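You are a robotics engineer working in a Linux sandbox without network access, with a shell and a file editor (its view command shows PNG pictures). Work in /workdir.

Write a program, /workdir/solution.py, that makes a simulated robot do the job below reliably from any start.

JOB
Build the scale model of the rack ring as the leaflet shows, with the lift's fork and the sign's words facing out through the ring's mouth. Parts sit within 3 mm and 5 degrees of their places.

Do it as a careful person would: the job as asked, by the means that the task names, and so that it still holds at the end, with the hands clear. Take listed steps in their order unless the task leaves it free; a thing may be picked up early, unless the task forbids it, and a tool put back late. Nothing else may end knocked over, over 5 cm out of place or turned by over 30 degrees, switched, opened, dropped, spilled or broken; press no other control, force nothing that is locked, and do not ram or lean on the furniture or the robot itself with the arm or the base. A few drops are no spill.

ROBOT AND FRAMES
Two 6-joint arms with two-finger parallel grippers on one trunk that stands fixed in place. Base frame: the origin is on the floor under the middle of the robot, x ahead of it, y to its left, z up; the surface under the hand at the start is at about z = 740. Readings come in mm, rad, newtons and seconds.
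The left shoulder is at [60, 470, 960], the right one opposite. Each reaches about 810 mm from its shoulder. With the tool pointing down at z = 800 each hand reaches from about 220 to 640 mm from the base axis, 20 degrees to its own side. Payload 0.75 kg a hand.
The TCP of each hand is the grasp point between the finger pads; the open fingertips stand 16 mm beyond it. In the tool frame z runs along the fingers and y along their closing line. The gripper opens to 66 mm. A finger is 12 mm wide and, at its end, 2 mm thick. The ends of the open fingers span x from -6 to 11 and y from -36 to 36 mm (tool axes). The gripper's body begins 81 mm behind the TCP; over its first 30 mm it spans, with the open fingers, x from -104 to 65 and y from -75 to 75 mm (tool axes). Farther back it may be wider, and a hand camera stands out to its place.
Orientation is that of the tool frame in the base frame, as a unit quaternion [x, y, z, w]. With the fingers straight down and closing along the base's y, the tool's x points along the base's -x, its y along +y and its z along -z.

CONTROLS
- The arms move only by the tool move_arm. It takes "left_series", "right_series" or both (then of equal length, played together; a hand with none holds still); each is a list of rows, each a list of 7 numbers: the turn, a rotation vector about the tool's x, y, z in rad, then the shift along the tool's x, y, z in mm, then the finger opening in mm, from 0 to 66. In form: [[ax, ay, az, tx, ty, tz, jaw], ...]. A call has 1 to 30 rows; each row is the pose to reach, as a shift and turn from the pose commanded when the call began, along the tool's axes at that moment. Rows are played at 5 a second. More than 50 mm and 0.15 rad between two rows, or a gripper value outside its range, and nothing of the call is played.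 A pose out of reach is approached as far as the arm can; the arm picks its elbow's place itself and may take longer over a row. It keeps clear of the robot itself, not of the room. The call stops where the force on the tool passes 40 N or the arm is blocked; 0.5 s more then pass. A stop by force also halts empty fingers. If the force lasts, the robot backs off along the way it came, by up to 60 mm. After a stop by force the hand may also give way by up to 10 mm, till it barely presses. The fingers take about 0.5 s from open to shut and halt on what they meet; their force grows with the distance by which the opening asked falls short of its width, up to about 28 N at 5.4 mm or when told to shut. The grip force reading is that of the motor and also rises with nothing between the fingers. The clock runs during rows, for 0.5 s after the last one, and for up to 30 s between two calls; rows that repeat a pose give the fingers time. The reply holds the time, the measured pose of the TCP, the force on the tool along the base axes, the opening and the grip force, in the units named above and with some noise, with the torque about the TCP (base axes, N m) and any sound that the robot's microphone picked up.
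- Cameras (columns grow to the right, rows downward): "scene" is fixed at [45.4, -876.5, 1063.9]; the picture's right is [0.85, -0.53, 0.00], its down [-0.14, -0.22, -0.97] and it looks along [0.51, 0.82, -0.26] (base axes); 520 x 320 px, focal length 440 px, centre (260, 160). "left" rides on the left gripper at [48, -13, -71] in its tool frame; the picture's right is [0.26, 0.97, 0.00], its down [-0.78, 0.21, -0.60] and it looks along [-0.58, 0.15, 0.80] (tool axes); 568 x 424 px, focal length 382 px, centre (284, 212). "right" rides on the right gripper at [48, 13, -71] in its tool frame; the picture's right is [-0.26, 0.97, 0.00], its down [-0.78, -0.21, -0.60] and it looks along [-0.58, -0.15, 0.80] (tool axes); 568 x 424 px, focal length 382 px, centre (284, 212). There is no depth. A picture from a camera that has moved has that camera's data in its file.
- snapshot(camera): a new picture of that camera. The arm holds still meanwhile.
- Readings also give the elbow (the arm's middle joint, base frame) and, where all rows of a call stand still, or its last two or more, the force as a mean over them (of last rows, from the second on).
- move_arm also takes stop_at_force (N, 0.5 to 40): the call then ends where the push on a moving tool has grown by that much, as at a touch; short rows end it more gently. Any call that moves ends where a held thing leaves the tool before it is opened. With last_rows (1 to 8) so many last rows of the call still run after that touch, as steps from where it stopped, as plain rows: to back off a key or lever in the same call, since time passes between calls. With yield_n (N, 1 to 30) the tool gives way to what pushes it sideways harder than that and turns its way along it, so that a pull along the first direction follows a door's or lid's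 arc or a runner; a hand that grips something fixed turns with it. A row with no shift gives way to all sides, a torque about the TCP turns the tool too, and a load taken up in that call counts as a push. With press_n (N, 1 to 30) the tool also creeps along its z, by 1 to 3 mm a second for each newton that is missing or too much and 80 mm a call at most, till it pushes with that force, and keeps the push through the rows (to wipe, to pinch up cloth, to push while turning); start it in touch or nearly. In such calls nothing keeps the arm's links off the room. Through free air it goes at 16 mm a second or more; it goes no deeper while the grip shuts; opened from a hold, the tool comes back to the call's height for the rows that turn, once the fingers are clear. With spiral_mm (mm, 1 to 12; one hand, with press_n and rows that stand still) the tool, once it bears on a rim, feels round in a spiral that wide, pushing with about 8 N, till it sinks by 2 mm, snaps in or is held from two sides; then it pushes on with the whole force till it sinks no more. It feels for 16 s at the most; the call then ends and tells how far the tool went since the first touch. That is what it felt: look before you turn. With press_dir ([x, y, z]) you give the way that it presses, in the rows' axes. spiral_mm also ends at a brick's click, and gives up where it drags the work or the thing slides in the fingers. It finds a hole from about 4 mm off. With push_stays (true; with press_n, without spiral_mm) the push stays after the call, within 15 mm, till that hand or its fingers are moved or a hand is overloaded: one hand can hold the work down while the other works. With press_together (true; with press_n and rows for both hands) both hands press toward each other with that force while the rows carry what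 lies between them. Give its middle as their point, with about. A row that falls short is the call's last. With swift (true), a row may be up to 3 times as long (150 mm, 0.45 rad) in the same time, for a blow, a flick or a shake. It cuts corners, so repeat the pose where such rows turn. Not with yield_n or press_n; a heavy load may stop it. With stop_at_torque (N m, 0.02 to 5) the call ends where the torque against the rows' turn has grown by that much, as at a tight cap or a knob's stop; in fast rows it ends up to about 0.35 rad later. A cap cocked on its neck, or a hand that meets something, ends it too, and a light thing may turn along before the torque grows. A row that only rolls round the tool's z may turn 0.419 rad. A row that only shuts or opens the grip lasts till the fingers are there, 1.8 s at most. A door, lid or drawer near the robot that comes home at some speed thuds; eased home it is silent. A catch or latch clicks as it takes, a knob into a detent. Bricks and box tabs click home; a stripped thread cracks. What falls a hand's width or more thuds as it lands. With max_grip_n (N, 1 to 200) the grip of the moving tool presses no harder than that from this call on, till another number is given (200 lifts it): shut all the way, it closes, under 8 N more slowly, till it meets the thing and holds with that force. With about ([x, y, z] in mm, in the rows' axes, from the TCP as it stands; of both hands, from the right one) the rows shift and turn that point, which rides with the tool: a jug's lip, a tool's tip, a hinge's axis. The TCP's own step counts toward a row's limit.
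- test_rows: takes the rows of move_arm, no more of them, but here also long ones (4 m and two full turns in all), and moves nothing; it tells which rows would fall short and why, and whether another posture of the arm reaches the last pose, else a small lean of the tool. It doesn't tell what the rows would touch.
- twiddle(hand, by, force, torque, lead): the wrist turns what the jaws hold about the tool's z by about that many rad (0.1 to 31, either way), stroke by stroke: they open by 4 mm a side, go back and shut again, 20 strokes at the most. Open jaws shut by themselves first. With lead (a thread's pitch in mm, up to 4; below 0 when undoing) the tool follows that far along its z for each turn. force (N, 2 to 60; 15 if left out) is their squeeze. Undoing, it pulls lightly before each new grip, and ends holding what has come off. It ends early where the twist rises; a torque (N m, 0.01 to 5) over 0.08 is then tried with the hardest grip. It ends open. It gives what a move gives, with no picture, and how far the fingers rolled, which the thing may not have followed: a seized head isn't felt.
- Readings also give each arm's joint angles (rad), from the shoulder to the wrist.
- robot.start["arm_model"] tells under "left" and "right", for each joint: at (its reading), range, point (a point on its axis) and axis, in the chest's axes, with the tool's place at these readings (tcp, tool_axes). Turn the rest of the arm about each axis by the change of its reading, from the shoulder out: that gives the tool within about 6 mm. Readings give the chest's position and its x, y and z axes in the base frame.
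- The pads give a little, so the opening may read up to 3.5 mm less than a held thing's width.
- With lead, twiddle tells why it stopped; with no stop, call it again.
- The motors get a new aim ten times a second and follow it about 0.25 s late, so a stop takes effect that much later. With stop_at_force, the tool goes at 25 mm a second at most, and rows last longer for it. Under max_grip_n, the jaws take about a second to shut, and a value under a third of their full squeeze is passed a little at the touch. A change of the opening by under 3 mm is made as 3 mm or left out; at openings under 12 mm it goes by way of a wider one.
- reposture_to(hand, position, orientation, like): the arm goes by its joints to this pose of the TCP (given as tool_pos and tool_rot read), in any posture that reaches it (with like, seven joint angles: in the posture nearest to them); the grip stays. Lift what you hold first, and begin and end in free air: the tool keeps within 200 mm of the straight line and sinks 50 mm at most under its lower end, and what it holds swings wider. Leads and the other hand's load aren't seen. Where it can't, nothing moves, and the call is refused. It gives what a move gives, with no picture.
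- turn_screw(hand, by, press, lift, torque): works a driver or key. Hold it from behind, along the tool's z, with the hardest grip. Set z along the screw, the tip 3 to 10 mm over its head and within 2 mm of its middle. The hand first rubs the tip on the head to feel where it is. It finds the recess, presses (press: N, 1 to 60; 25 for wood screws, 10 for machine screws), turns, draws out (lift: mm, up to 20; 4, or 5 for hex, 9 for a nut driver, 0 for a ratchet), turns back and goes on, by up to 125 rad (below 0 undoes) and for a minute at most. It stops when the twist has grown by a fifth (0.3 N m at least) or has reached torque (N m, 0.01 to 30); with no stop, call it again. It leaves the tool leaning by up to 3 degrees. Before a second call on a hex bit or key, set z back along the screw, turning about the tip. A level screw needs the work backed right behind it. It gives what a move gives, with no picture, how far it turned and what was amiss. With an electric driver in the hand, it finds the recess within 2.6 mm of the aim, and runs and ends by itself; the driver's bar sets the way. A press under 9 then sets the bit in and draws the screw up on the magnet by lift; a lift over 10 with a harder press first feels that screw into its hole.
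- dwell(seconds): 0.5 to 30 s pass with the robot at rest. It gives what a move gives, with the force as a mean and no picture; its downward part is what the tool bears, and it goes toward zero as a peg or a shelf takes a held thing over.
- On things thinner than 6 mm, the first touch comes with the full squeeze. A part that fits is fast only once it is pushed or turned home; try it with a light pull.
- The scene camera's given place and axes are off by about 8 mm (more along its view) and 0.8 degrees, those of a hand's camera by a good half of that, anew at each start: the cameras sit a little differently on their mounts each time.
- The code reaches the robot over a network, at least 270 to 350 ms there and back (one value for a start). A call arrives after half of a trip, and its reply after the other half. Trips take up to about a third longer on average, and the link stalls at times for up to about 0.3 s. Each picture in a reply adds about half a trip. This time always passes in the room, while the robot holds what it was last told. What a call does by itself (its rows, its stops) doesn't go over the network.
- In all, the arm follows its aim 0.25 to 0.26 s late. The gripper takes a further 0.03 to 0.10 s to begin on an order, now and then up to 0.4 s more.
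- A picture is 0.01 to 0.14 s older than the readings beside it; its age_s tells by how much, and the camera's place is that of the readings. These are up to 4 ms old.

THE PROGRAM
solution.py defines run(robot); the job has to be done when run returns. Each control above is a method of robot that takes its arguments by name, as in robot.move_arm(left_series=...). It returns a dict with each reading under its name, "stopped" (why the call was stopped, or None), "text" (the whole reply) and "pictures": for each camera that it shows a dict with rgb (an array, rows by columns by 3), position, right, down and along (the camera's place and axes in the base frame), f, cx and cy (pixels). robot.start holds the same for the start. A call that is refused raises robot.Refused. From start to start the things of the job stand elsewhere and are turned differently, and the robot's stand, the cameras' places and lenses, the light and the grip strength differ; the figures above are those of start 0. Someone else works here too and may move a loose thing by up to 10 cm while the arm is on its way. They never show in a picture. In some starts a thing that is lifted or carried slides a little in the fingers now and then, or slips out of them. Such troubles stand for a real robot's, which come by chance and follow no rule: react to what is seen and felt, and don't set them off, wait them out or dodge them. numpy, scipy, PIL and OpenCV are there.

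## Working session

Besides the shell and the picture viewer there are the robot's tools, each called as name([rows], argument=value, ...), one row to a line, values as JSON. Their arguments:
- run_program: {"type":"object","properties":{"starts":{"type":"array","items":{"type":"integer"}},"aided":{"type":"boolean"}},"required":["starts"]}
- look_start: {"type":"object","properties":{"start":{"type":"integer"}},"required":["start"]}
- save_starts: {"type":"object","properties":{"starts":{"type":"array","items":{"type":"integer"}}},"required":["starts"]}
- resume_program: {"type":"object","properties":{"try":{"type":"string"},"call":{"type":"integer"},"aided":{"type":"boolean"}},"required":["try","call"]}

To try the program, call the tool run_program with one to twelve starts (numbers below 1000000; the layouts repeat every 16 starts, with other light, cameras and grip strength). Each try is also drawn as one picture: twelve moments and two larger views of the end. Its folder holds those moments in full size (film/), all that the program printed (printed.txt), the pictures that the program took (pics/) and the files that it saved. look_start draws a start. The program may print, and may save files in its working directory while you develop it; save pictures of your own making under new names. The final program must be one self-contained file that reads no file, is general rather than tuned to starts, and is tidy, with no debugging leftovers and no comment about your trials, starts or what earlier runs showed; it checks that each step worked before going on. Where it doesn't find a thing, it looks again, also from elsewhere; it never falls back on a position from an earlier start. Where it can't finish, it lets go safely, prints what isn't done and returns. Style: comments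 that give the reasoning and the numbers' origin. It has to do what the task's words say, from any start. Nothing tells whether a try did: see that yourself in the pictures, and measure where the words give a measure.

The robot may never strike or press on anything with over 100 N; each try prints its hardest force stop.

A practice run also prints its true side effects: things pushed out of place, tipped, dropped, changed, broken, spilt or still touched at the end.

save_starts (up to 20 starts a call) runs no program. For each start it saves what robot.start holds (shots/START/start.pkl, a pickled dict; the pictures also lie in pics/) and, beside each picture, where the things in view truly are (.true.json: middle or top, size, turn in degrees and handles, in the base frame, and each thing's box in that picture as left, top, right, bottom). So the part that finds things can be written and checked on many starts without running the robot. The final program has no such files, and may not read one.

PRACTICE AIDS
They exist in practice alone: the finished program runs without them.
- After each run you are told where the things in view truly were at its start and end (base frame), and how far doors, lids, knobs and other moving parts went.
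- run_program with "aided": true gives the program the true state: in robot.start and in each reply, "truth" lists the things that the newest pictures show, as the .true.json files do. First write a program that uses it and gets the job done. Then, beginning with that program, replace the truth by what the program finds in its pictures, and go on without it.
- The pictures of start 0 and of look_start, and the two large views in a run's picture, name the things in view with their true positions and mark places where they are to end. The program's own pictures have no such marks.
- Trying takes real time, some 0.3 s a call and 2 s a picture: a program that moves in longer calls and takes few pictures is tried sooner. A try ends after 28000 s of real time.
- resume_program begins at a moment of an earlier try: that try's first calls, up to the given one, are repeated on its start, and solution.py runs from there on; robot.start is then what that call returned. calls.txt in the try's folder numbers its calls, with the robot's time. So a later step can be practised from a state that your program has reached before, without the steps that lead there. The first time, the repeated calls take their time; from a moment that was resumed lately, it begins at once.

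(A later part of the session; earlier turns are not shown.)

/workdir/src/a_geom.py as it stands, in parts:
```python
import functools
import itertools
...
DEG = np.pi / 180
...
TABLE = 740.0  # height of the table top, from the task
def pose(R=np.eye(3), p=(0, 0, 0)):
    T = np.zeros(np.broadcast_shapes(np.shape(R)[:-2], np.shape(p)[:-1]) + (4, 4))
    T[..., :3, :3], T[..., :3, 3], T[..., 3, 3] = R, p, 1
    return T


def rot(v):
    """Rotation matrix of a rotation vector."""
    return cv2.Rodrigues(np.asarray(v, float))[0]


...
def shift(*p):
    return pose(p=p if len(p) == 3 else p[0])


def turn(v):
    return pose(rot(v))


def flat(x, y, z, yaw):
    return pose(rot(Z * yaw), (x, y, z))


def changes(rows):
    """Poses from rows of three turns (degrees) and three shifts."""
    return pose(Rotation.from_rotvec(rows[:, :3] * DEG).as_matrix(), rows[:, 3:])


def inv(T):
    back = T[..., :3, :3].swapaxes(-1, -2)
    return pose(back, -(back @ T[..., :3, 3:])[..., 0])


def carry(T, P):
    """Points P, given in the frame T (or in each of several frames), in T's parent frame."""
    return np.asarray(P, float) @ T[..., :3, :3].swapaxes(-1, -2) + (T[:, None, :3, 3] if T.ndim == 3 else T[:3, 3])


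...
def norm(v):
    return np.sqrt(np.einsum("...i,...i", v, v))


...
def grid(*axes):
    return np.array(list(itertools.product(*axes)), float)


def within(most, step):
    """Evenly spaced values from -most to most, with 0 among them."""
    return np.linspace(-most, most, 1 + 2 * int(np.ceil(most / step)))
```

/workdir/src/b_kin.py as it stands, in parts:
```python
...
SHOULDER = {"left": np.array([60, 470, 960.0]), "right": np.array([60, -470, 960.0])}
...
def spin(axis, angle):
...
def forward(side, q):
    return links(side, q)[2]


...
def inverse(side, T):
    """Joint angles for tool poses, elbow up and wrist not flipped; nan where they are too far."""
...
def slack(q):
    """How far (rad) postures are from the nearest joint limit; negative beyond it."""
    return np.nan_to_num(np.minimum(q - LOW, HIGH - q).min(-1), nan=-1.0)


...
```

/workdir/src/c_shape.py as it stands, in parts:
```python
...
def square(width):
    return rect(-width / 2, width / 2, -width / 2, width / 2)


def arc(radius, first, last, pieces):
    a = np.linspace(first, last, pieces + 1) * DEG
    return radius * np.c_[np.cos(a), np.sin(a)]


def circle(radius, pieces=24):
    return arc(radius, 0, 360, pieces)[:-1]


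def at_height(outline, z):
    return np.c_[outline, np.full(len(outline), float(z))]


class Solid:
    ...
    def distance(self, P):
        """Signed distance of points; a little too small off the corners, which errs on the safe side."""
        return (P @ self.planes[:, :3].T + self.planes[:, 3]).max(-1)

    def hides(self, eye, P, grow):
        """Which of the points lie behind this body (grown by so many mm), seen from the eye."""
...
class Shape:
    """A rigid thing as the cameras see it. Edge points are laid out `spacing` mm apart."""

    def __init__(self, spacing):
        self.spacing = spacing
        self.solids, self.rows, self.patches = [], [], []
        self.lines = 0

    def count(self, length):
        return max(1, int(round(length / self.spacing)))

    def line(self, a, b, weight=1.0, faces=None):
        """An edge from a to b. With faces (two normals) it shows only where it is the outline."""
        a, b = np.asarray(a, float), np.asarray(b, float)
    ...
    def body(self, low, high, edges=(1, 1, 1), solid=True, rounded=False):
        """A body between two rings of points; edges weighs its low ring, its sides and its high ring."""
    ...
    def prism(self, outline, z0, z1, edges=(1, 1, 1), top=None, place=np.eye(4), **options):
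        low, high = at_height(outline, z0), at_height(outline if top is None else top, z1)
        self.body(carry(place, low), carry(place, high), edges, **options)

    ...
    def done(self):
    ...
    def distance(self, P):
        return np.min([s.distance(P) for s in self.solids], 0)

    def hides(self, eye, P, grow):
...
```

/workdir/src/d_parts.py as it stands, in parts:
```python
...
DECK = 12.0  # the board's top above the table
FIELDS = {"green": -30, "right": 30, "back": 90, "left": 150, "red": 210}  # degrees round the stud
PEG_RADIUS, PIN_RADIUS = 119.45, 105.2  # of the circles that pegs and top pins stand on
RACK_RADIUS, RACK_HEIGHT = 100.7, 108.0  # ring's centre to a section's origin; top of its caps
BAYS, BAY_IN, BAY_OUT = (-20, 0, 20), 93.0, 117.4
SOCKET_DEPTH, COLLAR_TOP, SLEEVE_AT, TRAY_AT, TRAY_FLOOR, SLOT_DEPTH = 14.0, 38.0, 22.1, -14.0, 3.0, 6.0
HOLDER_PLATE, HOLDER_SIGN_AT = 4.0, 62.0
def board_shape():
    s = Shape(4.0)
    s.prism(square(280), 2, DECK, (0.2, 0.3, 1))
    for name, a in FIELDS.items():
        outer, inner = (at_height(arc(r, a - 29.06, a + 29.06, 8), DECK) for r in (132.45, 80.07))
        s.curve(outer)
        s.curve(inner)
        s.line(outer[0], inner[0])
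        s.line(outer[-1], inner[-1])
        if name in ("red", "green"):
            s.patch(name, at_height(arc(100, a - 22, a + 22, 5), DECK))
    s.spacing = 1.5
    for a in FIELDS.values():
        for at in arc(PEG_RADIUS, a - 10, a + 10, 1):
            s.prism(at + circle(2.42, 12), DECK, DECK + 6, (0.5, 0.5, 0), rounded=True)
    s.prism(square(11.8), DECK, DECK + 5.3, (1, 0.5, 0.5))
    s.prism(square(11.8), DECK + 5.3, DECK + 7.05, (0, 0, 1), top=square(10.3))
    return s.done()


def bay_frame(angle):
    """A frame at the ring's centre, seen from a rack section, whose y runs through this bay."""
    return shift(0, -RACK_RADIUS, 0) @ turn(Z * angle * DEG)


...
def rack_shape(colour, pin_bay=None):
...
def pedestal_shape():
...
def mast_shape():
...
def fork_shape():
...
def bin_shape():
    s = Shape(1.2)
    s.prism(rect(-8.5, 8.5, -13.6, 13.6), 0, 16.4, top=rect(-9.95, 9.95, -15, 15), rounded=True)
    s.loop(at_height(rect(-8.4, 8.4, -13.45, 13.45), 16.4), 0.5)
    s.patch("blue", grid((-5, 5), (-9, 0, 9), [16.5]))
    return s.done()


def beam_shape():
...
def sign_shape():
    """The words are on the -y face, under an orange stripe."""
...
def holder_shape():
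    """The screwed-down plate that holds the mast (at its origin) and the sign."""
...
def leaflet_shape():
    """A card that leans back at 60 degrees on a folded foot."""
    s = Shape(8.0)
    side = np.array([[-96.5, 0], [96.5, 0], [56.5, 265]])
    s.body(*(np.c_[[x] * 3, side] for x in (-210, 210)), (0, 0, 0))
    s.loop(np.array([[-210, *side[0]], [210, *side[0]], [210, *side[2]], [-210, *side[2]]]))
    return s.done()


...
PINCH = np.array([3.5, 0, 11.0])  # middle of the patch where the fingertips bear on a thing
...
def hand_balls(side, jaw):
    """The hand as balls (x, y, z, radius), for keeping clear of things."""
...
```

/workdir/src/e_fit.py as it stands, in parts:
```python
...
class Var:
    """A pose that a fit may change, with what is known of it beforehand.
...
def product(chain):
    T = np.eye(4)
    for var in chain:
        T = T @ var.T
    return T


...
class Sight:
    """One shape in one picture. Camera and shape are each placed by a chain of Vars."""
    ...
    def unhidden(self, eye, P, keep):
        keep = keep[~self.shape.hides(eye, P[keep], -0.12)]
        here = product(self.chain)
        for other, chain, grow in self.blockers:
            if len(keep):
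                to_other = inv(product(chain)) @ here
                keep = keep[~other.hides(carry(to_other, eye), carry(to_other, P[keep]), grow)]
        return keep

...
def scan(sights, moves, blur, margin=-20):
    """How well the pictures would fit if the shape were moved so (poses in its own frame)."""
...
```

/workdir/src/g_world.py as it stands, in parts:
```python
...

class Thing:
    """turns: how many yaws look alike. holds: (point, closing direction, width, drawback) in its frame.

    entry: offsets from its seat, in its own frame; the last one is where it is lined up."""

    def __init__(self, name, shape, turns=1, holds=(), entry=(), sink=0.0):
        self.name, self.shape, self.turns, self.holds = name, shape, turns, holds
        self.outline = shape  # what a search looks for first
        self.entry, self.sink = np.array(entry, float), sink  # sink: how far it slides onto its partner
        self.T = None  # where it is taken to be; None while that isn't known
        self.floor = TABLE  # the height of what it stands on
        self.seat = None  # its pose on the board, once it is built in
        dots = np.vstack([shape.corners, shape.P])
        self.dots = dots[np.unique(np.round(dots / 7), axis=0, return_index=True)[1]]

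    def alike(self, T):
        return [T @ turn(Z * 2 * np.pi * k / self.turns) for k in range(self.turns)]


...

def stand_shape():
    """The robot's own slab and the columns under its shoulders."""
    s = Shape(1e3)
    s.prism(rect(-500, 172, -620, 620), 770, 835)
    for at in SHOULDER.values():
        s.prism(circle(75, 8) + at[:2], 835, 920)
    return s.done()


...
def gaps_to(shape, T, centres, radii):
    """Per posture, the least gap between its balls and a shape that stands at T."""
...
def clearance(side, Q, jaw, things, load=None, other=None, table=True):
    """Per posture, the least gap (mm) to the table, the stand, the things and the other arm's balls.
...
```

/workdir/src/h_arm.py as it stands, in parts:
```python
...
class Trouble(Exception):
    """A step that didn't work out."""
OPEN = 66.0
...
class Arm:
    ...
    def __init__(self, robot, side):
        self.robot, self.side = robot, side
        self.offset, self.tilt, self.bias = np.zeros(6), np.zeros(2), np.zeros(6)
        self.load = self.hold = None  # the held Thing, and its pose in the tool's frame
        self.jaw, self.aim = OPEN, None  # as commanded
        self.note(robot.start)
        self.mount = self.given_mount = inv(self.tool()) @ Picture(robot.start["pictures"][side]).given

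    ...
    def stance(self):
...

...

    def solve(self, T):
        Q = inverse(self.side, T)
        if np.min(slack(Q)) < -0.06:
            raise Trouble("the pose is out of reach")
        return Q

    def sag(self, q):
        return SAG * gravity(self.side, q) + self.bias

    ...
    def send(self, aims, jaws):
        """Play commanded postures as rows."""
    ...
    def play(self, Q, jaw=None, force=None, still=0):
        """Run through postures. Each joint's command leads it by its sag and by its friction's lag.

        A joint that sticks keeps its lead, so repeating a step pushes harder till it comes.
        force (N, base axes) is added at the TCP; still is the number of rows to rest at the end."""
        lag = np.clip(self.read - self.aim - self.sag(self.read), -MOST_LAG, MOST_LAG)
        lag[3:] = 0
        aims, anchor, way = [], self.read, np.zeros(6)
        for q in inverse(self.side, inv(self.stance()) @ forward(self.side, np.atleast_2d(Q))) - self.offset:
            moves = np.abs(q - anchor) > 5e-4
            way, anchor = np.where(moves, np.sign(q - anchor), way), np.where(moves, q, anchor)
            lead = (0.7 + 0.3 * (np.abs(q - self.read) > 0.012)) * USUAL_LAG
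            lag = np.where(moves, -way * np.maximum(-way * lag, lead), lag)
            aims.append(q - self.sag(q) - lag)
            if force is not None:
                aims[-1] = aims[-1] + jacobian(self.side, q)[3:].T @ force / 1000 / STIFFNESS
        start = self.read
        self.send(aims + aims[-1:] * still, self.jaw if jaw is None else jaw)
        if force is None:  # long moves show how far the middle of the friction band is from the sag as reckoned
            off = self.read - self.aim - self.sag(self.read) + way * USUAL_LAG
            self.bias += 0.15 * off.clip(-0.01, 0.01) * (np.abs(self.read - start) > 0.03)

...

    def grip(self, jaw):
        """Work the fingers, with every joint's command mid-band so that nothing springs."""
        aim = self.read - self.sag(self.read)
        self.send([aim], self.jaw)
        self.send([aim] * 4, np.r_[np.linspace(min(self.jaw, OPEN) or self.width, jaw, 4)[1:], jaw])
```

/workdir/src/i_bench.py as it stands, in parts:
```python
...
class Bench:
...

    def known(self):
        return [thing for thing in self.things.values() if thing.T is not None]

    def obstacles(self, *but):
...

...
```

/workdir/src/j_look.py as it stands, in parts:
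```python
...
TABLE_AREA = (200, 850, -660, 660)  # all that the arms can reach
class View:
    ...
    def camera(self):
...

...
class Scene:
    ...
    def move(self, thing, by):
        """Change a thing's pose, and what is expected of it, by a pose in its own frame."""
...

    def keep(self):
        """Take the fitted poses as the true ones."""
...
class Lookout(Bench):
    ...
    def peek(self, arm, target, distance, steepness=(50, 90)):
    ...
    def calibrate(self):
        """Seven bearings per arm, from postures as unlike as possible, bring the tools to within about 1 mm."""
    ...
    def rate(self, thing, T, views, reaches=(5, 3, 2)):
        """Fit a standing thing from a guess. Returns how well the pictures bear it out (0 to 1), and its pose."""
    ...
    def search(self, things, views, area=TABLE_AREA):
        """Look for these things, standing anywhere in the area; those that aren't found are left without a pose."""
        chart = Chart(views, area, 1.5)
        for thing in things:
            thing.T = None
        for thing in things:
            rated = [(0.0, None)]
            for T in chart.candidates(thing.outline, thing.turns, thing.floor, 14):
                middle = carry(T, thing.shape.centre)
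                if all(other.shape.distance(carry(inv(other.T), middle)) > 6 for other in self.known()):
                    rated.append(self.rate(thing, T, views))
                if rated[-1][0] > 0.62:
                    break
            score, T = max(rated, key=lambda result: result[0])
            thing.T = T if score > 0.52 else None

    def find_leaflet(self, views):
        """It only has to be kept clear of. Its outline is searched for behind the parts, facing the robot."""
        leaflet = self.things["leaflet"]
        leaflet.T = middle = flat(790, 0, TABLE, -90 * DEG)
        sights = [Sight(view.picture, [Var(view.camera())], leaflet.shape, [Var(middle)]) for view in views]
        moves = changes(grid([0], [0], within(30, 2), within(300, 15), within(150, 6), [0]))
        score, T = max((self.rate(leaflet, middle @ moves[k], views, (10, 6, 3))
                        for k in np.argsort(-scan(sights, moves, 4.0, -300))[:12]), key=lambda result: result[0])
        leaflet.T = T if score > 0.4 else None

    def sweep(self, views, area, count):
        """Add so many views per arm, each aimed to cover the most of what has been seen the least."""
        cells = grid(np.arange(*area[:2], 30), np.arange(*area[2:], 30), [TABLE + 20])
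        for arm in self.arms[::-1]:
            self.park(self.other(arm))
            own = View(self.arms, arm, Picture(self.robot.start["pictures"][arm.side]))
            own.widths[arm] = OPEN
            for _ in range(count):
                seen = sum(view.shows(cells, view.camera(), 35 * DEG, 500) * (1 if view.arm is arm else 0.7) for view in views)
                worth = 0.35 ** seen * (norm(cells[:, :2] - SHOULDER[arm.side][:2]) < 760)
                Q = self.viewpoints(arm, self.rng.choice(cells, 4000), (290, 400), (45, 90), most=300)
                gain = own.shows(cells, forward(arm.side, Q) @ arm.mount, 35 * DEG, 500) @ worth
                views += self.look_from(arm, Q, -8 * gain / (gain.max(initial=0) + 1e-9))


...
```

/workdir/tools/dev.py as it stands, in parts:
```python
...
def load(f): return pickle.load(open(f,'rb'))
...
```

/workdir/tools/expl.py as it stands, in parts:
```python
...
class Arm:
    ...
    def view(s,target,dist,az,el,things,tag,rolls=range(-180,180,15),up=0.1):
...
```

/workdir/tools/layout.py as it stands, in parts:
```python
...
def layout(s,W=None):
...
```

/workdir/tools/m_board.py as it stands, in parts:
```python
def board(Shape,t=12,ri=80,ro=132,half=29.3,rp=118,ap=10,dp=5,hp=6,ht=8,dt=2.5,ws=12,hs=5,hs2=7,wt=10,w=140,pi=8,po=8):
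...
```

View /workdir/view/a.png

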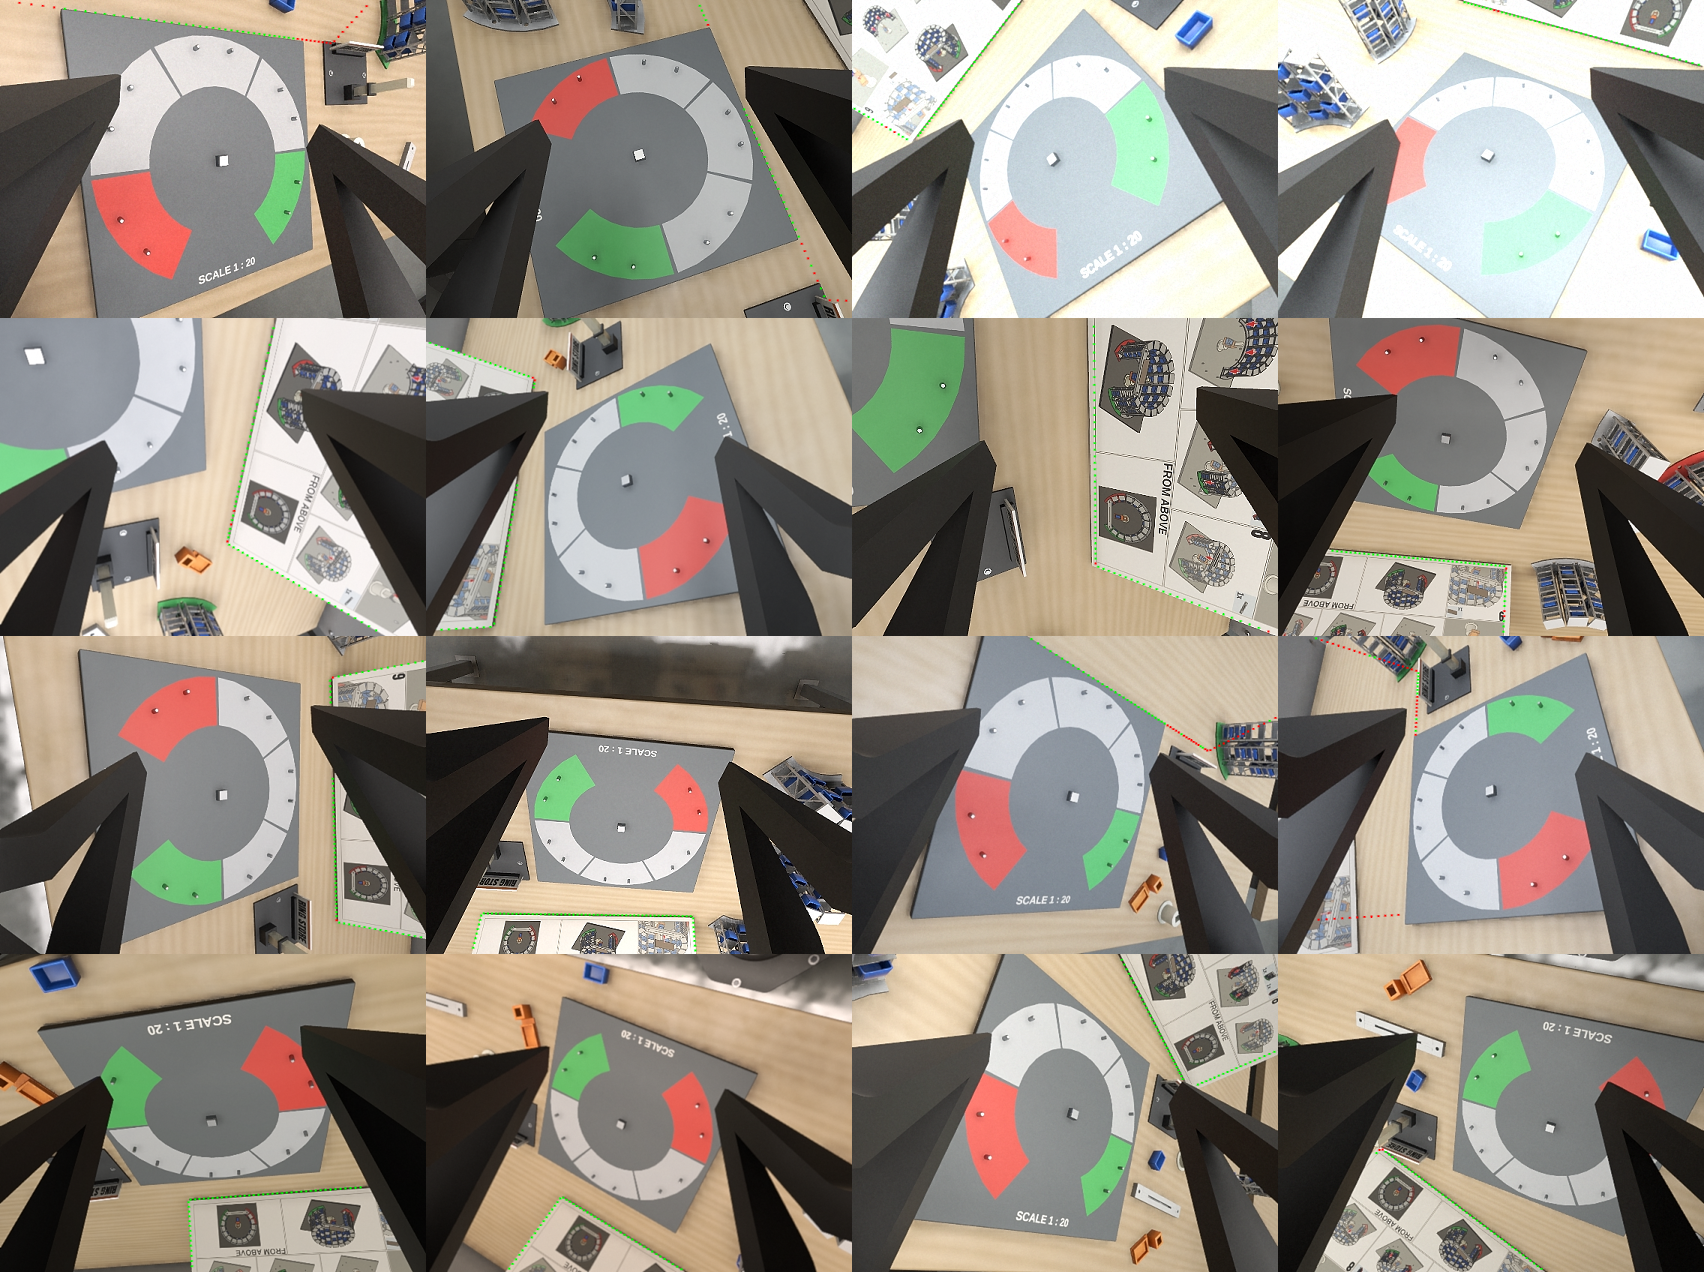

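```bash
cd /workdir && python - <<'E'
p='/workdir/src/d_parts.py'; s=open(p).read()
s=s.replace('''    """A card that leans back at 60 degrees on a folded foot."""
    s = Shape(8.0)
    side = np.array([[-96.5, 0], [96.5, 0], [56.5, 265]])
    s.body(*(np.c_[[x] * 3, side] for x in (-210, 210)), (0, 0, 0))
''','''    """A card that leans back at 60 degrees. A fit may take its printed frame for its edge, hence the plumper body."""
    s = Shape(8.0)
    side = np.array([[-96.5, 0], [96.5, 0], [56.5, 265]])
    s.body(*(np.c_[[x] * 3, side + [[-10, 0], [0, 0], [-5, 8]]] for x in (-218, 218)), (0, 0, 0))
    s.see_through = True
''').replace("    s.see_through = True\n","")
s=s.replace('''    for a in FIELDS.values():
        for at in arc(PEG_RADIUS, a - 10, a + 10, 1):
            s.prism(at + circle(2.42, 12), DECK, DECK + 6, (0.5, 0.5, 0), rounded=True)
''','''    for at in PEGS:
        s.prism(at + circle(2.42, 12), DECK, DECK + 6, (0.5, 0.5, 0), rounded=True)
''')
s=s.replace('''RACK_RADIUS, RACK_HEIGHT =''','''PEGS = np.vstack([arc(PEG_RADIUS, a - 10, a + 10, 1) for a in FIELDS.values()])
RACK_RADIUS, RACK_HEIGHT =''')
open(p,'w').write(s)

p='/workdir/src/e_fit.py'; s=open(p).read()
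s=s.replace("        keep = keep[~self.shape.hides(eye, P[keep], -0.12)]\n","        keep = keep[~self.shape.hides(eye, P[keep], -self.shape.plump)]\n")
open(p,'w').write(s)
p='/workdir/src/c_shape.py'; s=open(p).read()
s=s.replace('''    """A rigid thing as the cameras see it. Edge points are laid out `spacing` mm apart."""

    def __init__(self, spacing):
        self.spacing = spacing
''','''    """A rigid thing as the cameras see it. Edge points lie `spacing` mm apart, up to `plump` mm within its solids."""

    def __init__(self, spacing, plump=0.12):
        self.spacing, self.plump = spacing, plump
''')
open(p,'w').write(s)
p='/workdir/src/d_parts.py'; s=open(p).read()
s=s.replace("s = Shape(8.0)","s = Shape(8.0, 12)")
open(p,'w').write(s)

p='/workdir/src/g_world.py'; s=open(p).read()
a=s.index('class Thing:'); b=s.index('def stand_shape')
s=s[:a]+'''SPARE = 12.0  # the jaws open so much wider than what they take
BACK_OFF = 55.0  # how far back along its fingers a hand begins and ends a grasp


class Thing:
    """Something on the table. turns is the number of yaws that look alike."""

    def __init__(self, name, shape, turns=1):
        self.name, self.shape, self.outline, self.turns = name, shape, shape, turns  # a search goes by the outline
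        self.T = None  # where it is taken to be; None while that isn't known
        self.floor = TABLE  # the height of what it stands on
        self.seat = None  # its pose on the board, once it is built in
        dots = np.vstack([shape.corners, shape.P])
        self.dots = dots[np.unique(np.round(dots / 7), axis=0, return_index=True)[1]]

    def alike(self):
        return [turn(Z * 2 * np.pi * k / self.turns) for k in range(self.turns)]


class Part(Thing):
    """holds: (point, closing direction, width, drawback) in its own frame.

    entry: offsets from its seat, through which it is brought in; at the last one it is lined up.
    tips: two points of the features that mate; sink: how far those slide together; play: how far off they may meet."""

    def __init__(self, name, shape, turns, holds, entry, tips, sink, play):
        super().__init__(name, shape, turns)
        self.entry, self.tips, self.sink, self.play = np.array(entry, float), np.array(tips, float), sink, play
        self.grasps, self.widths, self.drawbacks = map(np.array, zip(*grasps_of(shape, holds)))
        self.place = None  # the name of its place in the model


def grasps_of(shape, holds):
    """Tool poses in a part's frame, leaning about the closing line, in which the open hand is clear of it."""
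    for (point, closing, width, drawback), sign, lean in itertools.product(holds, (1, -1), within(75, 7.5) * DEG):
        y = sign * np.asarray(closing)
        rise = 3.85 * (np.cos(lean) - 1) + 5.2 * abs(np.sin(lean))  # keeps the fingertips' lowest corner at its height
        grasp = pose(np.c_[np.cross(y, -Z), y, -Z] @ rot(Y * lean), point + Z * rise) @ shift(-PINCH)
        balls = hand_balls("left", width + SPARE)
        way_in = grasp @ shift(np.outer(np.linspace(0, -BACK_OFF, 6), Z))
        if (shape.distance(carry(way_in, balls[:, :3])) - balls[:, 3]).min() > 2:
            yield grasp, width, drawback + (lean / (40 * DEG)) ** 2


def make_things():
    def rack(name, colour, pin_bay=None):
        holds = [(carry(bay_frame(a), [0, PIN_RADIUS - 4, RACK_HEIGHT - 8]), bay_frame(a)[:3, 1], BAY_OUT - BAY_IN + 8,
                  abs(a) / 20) for a in BAYS]
        holes = at_height(arc(PEG_RADIUS, 80, 100, 1) - [0, RACK_RADIUS], 0)
        # Neighbours stand 2 mm apart, so a section comes down outside the ring and is moved in over its pegs.
        section = Part(name, rack_shape(colour, pin_bay), 1, holds, [(0, 22, 40), (0, 22, 14), (0, 0, 12)], holes, 8, 1.5)
        section.outline = rack_shape("grey", None)
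        return section

    def pair(x, y=0):
        return [(-x, y, 0), (x, y, 0)]

    things = [
        Thing("board", board_shape()),
        Thing("leaflet", leaflet_shape()),
        Thing("holder", holder_shape()),
        Part("pedestal", pedestal_shape(), 4, [((0, 0, 17), rot(Z * a * DEG) @ X, 30, 0) for a in range(0, 180, 15)],
             [(0, 0, 35), (0, 0, 11)], pair(6), 7, 1.0),
        Part("mast", mast_shape(), 4, [((0, 0, 70), axis, 12, 0) for axis in (X, Y)],
             [(0, 0, 45), (0, 0, SOCKET_DEPTH + 4)], pair(6), SOCKET_DEPTH, 1.5),
        Part("fork", fork_shape(), 1, [((0, SLEEVE_AT, 10), X, 20, 0), ((0, SLEEVE_AT, 12), Y, 20, 0.5)],
             [(0, 0, 78), (0, 0, 54)], pair(6, SLEEVE_AT), 50, 1.5),
        Part("bin", bin_shape(), 2, [((0, 0, 11), X, 19, 0)], [(0, 0, 35), (0, 0, 9)], pair(8), 4.5, 1.5),
        rack("red-footed rack section", "red", 20),
        rack("green-footed rack section", "green", -20),
        *(rack(f"plain rack section {k}", "grey") for k in (1, 2, 3)),
        Part("tie beam", beam_shape(), 2, [((x, 0, 6), Y, 22, abs(x) / 50) for x in (0, -25, 25, -50, 50)],
             [(0, 0, 40), (0, 0, 16)], pair(67.55), 12, 0.9),
        Part("sign", sign_shape(), 1, [((x, 0, 21), Y, 3, abs(x) / 25) for x in (0, -25, 25)],
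             [(0, 0, 35), (0, 0, SLOT_DEPTH + 4)], pair(40), SLOT_DEPTH, 0.45)]
    return {thing.name: thing for thing in things}


# The places in the leaflet's order, each with the places of what it rests on.
STEPS = {"pedestal": ["board"], "mast": ["pedestal"], "fork": ["mast"], "bin": ["fork"],
         "right": ["board"], "back": ["board"], "left": ["board"], "red": ["board"], "green": ["board"],
         "tie beam": ["red", "green"], "sign": ["tie beam"]}


def seat_of(place):
    """The pose on the board that belongs to a place."""
    mast = DECK + 26 - SOCKET_DEPTH
    across = PIN_RADIUS * np.sin(-50 * DEG)  # the top pins stand 50 degrees round from the board's x
    if place in FIELDS:
        return flat(0, 0, DECK, (FIELDS[place] - 90) * DEG) @ shift(0, RACK_RADIUS, 0)
    return shift({"board": (0, 0, 0), "pedestal": (0, 0, DECK), "mast": (0, 0, mast),
                  "fork": (0, -SLEEVE_AT, mast + COLLAR_TOP),
                  "bin": (0, TRAY_AT - SLEEVE_AT, mast + COLLAR_TOP + TRAY_FLOOR),
                  "tie beam": (0, across, DECK + RACK_HEIGHT),
                  "sign": (0, across, DECK + RACK_HEIGHT + 9 - SLOT_DEPTH)}[place])


'''+s[b:]
open(p,'w').write(s)

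p='/workdir/src/a_geom.py'; s=open(p).read()
s=s.replace("    return pose(p=p if len(p) == 3 else p[0])","    return pose(p=p if len(p) == 3 else p[0])")
s=s.replace("(T[:, None, :3, 3] if T.ndim == 3 else T[:3, 3])","(T[..., None, :3, 3] if T.ndim > 2 else T[:3, 3])")
open(p,'w').write(s)

p='/workdir/src/h_arm.py'; s=open(p).read()
s=s.replace('''    def solve(self, T):''','''    def reading_at(self, Q):
        return inverse(self.side, inv(self.stance()) @ forward(self.side, Q)) - self.offset

    def solve(self, T):''')
s=s.replace("for q in inverse(self.side, inv(self.stance()) @ forward(self.side, np.atleast_2d(Q))) - self.offset:","for q in self.reading_at(np.atleast_2d(Q)):")
a=s.index('    def grip(self')
s=s[:a]+'''    def grip(self, jaws):
        """Work the fingers through these openings, with every joint's command mid-band so that nothing springs."""
        jaws = np.r_[self.jaw, np.clip(jaws, 0, OPEN)]
        self.send([self.read - self.sag(self.read)] * len(jaws), jaws)


'''
open(p,'w').write(s)

p='/workdir/src/j_look.py'; s=open(p).read()
a=s.index('    def find_leaflet'); b=s.index('    def sweep')
s=s[:a]+'''    def find_leaflet(self):
        """It only has to be kept clear of. Its outline is searched for behind the board, facing the robot."""
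        leaflet, middle, views = self.things["leaflet"], flat(800, 0, TABLE, -90 * DEG), []
        moves = changes(grid([0], [0], within(30, 2), within(300, 15), within(160, 6), [0]))
        behind = carry(inv(middle @ moves) @ self.board.T, self.board.shape.corners[:4])[..., 1].max(1) < -105
        moves = moves[behind]
        for arm in self.arms[::-1] * 3:
            views += self.peek(arm, (760, self.board.T[1, 3] + 0.15 * SHOULDER[arm.side][1], 800), (360, 480), (25, 55))
            sights = [Sight(view.picture, [Var(view.camera())], leaflet.shape, [Var(middle)]) for view in views]
            score, leaflet.T = max((self.rate(leaflet, middle @ moves[k], views, (10, 6, 3))
                                    for k in np.argsort(-scan(sights, moves, 4.0, -300))[:12]), key=lambda result: result[0])
            if score > 0.65 and len(views) > 1:
                break

    def find_in_holder(self, views):
        """The mast and the sign stand in their holder; the stripe tells which of the sign's faces has the words."""
        base = self.things["holder"].T @ shift(0, 0, HOLDER_PLATE)
        sign = base @ shift(0, HOLDER_SIGN_AT, 0)
        for name, guesses in (("mast", [base]), ("sign", [sign, sign @ turn(Z * np.pi)])):
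            thing = self.things[name]
            if thing.T is None:
                thing.floor = TABLE + HOLDER_PLATE
                score, T = max((self.rate(thing, T, views) for T in guesses), key=lambda result: result[0])
                thing.T = T if score > 0.4 else None

    def survey(self):
        views = self.calibrate()
        self.find_leaflet()
        held = [self.things["mast"], self.things["sign"]]
        for count in (5, 3, 3, 3):
            self.sweep(views, TABLE_AREA, count)
            self.search([thing for thing in self.things.values() if thing.T is None and thing not in held], views)
            if self.things["holder"].T is not None:
                self.find_in_holder(views)
            if len(self.known()) == len(self.things):
                break
        else:
            raise Trouble("not found: " + ", ".join(name for name, thing in self.things.items() if thing.T is None))
        self.unseen, self.bearings = [], []
        # The table's edges aren't known, but it is there between the things that stand on it.
        self.table_top = ConvexHull(np.vstack([carry(thing.T, thing.dots)[:, :2] for thing in self.known()])).equations

'''+s[b:]
s=s.replace("score > 0.52","score > 0.58")
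open(p,'w').write(s)
E
cat > src/k_plan.py <<'E'
# ======================================================================================
# Choosing an arm and a grasp, and a spot to change them where no grasp serves from start to finish
# ======================================================================================

LIFT = 45.0
DETOUR = 5.0  # setting a part down and taking it anew costs as much as so much awkwardness


def way_down(part, T, seated):
    """The poses that a part passes through on its way down to T, or up from it."""
    offsets = np.vstack([part.entry if seated else Z * LIFT, np.zeros(3)])
    return T[..., None, :, :] @ shift(offsets)


def hand_postures(arm, way, grasps):
    """Postures by stage and grasp: along a part's way down, and with the empty hand backing off from it."""
    tools = way[..., None, :, :] @ grasps
    backed = tools[..., -1:, :, :, :] @ shift(np.outer([0.3, 0.6, 1], -BACK_OFF * Z))[:, None]
    return inverse(arm.side, np.concatenate([tools, backed], -4))


def stretch(Q):
    """Per grasp, the awkwardness of coming near the joints' limits."""
    free = slack(Q).min(-2)
    return np.where(free > 0.01, ((0.25 - free).clip(0) / 0.2) ** 2, np.inf)


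class Planner(Lookout):
    def awkwardness(self, part, T, seated, grasps, widths, wanted=None):
        """Per arm and grasp, the cost of holding a part at T; infinite where it can't be done."""
        on_board = seated or T[2, 3] > TABLE + DECK - 3
        near = [thing for thing in self.obstacles(part) if not (on_board and thing is self.board)]
        costs = []
        for k, arm in enumerate(self.arms):
            Q = hand_postures(arm, way_down(part, T, seated), grasps)
            cost = stretch(Q) + (0 if wanted is None else np.where(np.isfinite(wanted[k]), 0, np.inf))
            for width in np.unique(widths):
                some = np.flatnonzero(np.isfinite(cost) & (widths == width))
                if len(some):
                    postures = Q[:, some].reshape(-1, 6)
                    room, low = (clearance(arm.side, postures, width + SPARE, things, table=table).reshape(len(Q), -1).min(0)
                                 for things, table in ((near, False), ([self.board], True)))
                    cost[some] += np.where((room > 2.5) & (low > 0.8), ((12 - room).clip(0) / 6) ** 2, np.inf)
            costs.append(cost)
        return np.array(costs)

    def spots(self, part):
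        """Free places to stand a part on: the table, or the board between its pegs."""
        if part.name in ("mast", "sign"):  # too slender to stand alone
            return np.zeros((0, 4, 4))
        rows = grid(np.arange(*TABLE_AREA[:2], 20), np.arange(*TABLE_AREA[2:], 20), np.arange(0, 360 / part.turns, 15) * DEG)
        rows = rows[self.rng.random(len(rows)) < np.where(norm(rows[:, :2] - self.board.T[:2, 3]) < 150, 1, 0.12)]
        T = pose(spin(2, rows[:, 2]), at_height(rows[:, :2], TABLE))
        foot = part.dots[part.dots[:, 2] < 5][::2]
        on_board = np.abs(carry(inv(self.board.T) @ T, 0.6 * foot)[..., :2]).max((1, 2)) < 135
        on_table = (carry(T, foot)[..., :2] @ self.table_top[:, :2].T + self.table_top[:, 2]).max((1, 2)) < 0
        on_table &= gaps_to(self.board.shape, self.board.T, carry(T, foot), 0) > 15
        studs = carry(self.board.T, at_height(np.vstack([PEGS, square(8)]), 1.5))
        on_board &= part.shape.distance(carry(inv(T), studs)).min(1) > 9
        T[on_board, 2, 3] += DECK
        T = T[on_board | on_table]
        for thing in self.obstacles(part, self.board):
            T = T[gaps_to(thing.shape, thing.T, carry(T, part.dots[::2]), 0) > 12]
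        return T

    def plan(self, part):
        """The next move toward the part's place: its cost, the arm, the grasp and its width, and where it leads.

        That is a spot or, in the part's own frame, the one of its alike turns that is to lie on its seat."""
        grasps, widths, drawbacks = part.grasps, part.widths, part.drawbacks
        holder = self.holder_of(part)
        if holder:
            grasps, widths, drawbacks = np.r_[[inv(holder.hold)], grasps], np.r_[holder.span, widths], np.r_[0, drawbacks]
            first = np.full((2, len(grasps)), np.inf)
            first[self.arms.index(holder), 0] = 0
        else:
            first = drawbacks + self.awkwardness(part, part.T, part.seat is not None, grasps, widths)
        seat, turns = self.board.T @ seat_of(part.place), part.alike()
        ends = np.array([self.awkwardness(part, seat @ inv(alike), True, grasps, widths) for alike in turns])
        way, k, g = np.unravel_index((first + ends).argmin(), ends.shape)
        best = Move((first + ends).min(), self.arms[k], grasps[g], widths[g], None, turns[way])
        if best.cost > DETOUR + 1:
            last = drawbacks + ends.min(0)
            last[:, :bool(holder)] = np.inf
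            best = min([best, *self.detours(part, grasps, widths, first, last)], key=lambda move: move.cost)
        return best

    def detours(self, part, grasps, widths, first, last):
        """Moves to the spots where one of the first grasps can hand over to one of the last."""
        spots = self.spots(part)
        hope = np.zeros(len(spots))
        for costs in (first, last):
            cheapest = np.full(len(spots), np.inf)
            for arm, cost in zip(self.arms, costs):
                some = np.argsort(cost)[:min(24, np.isfinite(cost).sum())]
                for g in some:
                    Q = hand_postures(arm, way_down(part, spots, False), grasps[g:g + 1])
                    cheapest = np.minimum(cheapest, cost[g] + stretch(Q)[:, 0])
            spots, hope = spots[np.isfinite(cheapest)], (hope + cheapest)[np.isfinite(cheapest)]
        best = np.inf
        for s in np.argsort(hope + self.rng.uniform(0, 1, len(hope)))[:150]:
            if hope[s] < best - 0.5:
                here = self.awkwardness(part, spots[s], False, grasps, widths, np.minimum(first, last))
                k, g = np.unravel_index((first + here).argmin(), first.shape)
                cost = (first + here).min() + (last + here).min()
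                best = min(best, cost)
                yield Move(cost + DETOUR, self.arms[k], grasps[g], widths[g], spots[s], None)


Move = collections.namedtuple("Move", "cost arm grasp width spot alike")


E
python - <<'E'
p='/workdir/src/a_geom.py'; s=open(p).read()
s=s.replace("import functools","import collections\nimport functools")
open(p,'w').write(s)
p='/workdir/src/i_bench.py'; s=open(p).read()
s=s.replace('''    def known(self):''','''    def holder_of(self, thing):
        return next((arm for arm in self.arms if arm.load is thing), None)

    def known(self):''')
open(p,'w').write(s)
p='/workdir/src/h_arm.py'; s=open(p).read()
s=s.replace("self.load = self.hold = None  # the held Thing, and its pose in the tool's frame","self.load = self.hold = self.span = None  # the held Part, its pose in the tool's frame, and its width")
open(p,'w').write(s)
E
cat >> tools/layout.py <<'E'
LEAF={1:(840,-40,-90),2:(880,55,-93),4:(738,-148,-93),7:(864,92,-96),8:(814,-72,-87),10:(860,-50,-90),13:(768,90,-94)}
E
cat > /tmp/t12.py <<'E'
exec(open('/workdir/tools/dev.py').read()); exec(open('/workdir/tools/layout.py').read())
import time
class R: pass
for s in map(int,sys.argv[1:]):
    r=R(); r.start=load(f'/workdir/shots/{s}/start.pkl'); b=Planner(r); layout(s,b.things); b.unseen=[]
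    if s in LEAF: b.things['leaflet'].T=flat(*LEAF[s][:2],TABLE,LEAF[s][2]*DEG)
    b.table_top=ConvexHull(np.vstack([carry(t.T,t.dots)[:,:2] for t in b.known()])).equations
    out=[]; t0=time.time()
    for place in STEPS:
        c=[t for t in b.things.values() if t.seat is None and (t.name.startswith(place) or (place in('left','back','right') and t.name.startswith('plain')))]
        for t in c: t.place=place
        ms=[(b.plan(t),t) for t in c]; m,t=min(ms,key=lambda x:x[0].cost); txt=f'{place[:4]} {m.cost:.1f}'
        for k in range(3):
            txt+=' '+m.arm.side[0].upper()+str(int(np.degrees(np.arccos(-m.grasp[2,2]))))
            if m.spot is None: break
            txt+='b' if m.spot[2,3]>745 else 't'; t.T=m.spot; m=b.plan(t)
        t.seat=seat_of(place); t.T=b.board.T@t.seat; out.append(txt)
    print(s,round(time.time()-t0),'s |',' | '.join(out),flush=True)
E
export OMP_NUM_THREADS=1 OPENBLAS_NUM_THREADS=1; (python /tmp/t12.py 0 1 2 3 4 5 6 7 > /tmp/o1 2>&1 & python /tmp/t12.py 8 9 10 11 12 13 14 15 > /tmp/o2 2>&1; wait); cat /tmp/o1 /tmp/o2
```

```text
0 12 s | pede 0.2 R14 | mast 0.1 R14 | fork inf L75 | bin 2.7 R22 | righ 0.3 L22 | back 5.3 L0b R22 | left 5.4 L0b R22 | red 0.6 L29 | gree 0.0 R7 | tie  1.6 R37 | sign 1.7 R45
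1 14 s | pede 0.2 R14 | mast 0.1 R14 | fork 2.4 R14 | bin inf L75 | righ 5.2 L14b R7 | back 3.7 L52 | left 6.7 L37t L22 | red 0.0 L0 | gree 0.1 R14 | tie  0.0 R0 | sign 1.0 R14
2 16 s | pede 1.7 R37 | mast 1.8 R45 | fork inf L75 | bin 7.8 R14b L14 | righ 5.6 L0b R29 | back 3.7 L52 | left 5.4 L14t L14 | red 0.0 L0 | gree 1.5 R22 | tie  0.6 R29 | sign 3.1 R29
3 10 s | pede 1.3 R37 | mast 1.2 R37 | fork 7.0 R0b L0 | bin 8.1 R29b L7 | righ 2.1 L37 | back 0.6 L29 | left 0.0 L0 | red 0.0 L0 | gree 1.1 R14 | tie  0.3 R22 | sign 0.5 R22
4 12 s | pede 0.0 R7 | mast 0.0 R0 | fork 2.2 R0 | bin 2.5 R14 | righ 2.3 R29 | back 2.3 L45 | left 0.3 L22 | red 0.5 L0 | gree 0.0 R0 | tie  0.0 R0 | sign 0.2 R7
5 10 s | pede 0.0 R0 | mast 0.0 R0 | fork 2.1 R7 | bin inf L75 | righ 0.6 L29 | back 0.0 L0 | left 2.7 L45 | red 0.1 L14 | gree 0.0 R0 | tie  0.0 R0 | sign 0.2 R7
6 12 s | pede 0.3 R14 | mast 0.1 R14 | fork 2.5 R29 | bin 4.9 R29 | righ 5.0 L0b R7 | back 1.3 L22 | left 0.0 L0 | red 0.0 L0 | gree 0.0 R0 | tie  0.0 R7 | sign 0.2 R7
7 16 s | pede 2.0 R45 | mast inf L67 | fork 8.0 R7b L29 | bin 7.8 R7b L29 | righ 5.8 L0b R29 | back 10.2 L0t L67 | left 5.4 L7t L22 | red 0.0 L0 | gree 2.9 R37 | tie  0.6 R29 | sign 3.1 R29
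8 10 s | pede 0.4 R22 | mast 0.3 R22 | fork 7.6 R7t R29 | bin 2.6 R14 | righ 4.1 R52 | back 4.6 L52 | left inf L45 | red 0.0 L0 | gree 0.0 R0 | tie  inf L75 | sign 1.6 R22
9 12 s | pede 0.2 R14 | mast 0.1 R14 | fork 6.1 R7 | bin 2.5 R14 | righ 5.0 L0b R7 | back 1.8 L29 | left 0.0 L7 | red 0.0 L0 | gree 0.0 R0 | tie  0.0 R0 | sign 0.2 R7
10 16 s | pede 0.3 R22 | mast 0.3 R14 | fork 2.5 R29 | bin 2.5 R14 | righ 5.2 L7b R14 | back 8.5 L7b R37 | left 1.3 L22 | red 0.6 L22 | gree 0.2 R14 | tie  0.0 R0 | sign 1.0 R14
11 12 s | pede 0.3 R14 | mast 0.2 R14 | fork 4.9 R22 | bin 2.5 R14 | righ 3.3 R45 | back 1.4 L22 | left 0.0 L7 | red 0.0 L7 | gree 0.0 R0 | tie  0.0 R7 | sign 0.2 R7
12 13 s | pede 0.0 R7 | mast 0.0 R0 | fork 2.0 R0 | bin 2.5 R14 | righ 2.4 R37 | back 6.1 R52 | left 8.2 L37t L37 | red 1.6 L22 | gree 1.7 R29 | tie  0.0 R0 | sign 0.6 R14
13 11 s | pede 0.2 R14 | mast 0.1 R14 | fork 2.4 R14 | bin 2.5 R14 | righ 5.0 L0b R7 | back 2.4 L37 | left 0.1 L14 | red 0.0 L0 | gree 0.0 R7 | tie  0.0 R0 | sign 0.3 R7
14 14 s | pede 0.1 R14 | mast 0.1 R7 | fork inf L75 | bin 2.5 R14 | righ 5.5 L22b R14 | back 8.0 L0t R37 | left 2.0 L37 | red 5.6 L22b R22 | gree 0.1 R14 | tie  0.0 R0 | sign 0.6 R14
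15 12 s | pede 1.3 R37 | mast 1.3 R37 | fork 3.7 L37 | bin 7.6 R7b L7 | righ 3.8 L37 | back 0.9 L22 | left 0.3 L7 | red 0.0 L0 | gree 1.0 R14 | tie  0.4 R22 | sign 1.1 R22
```

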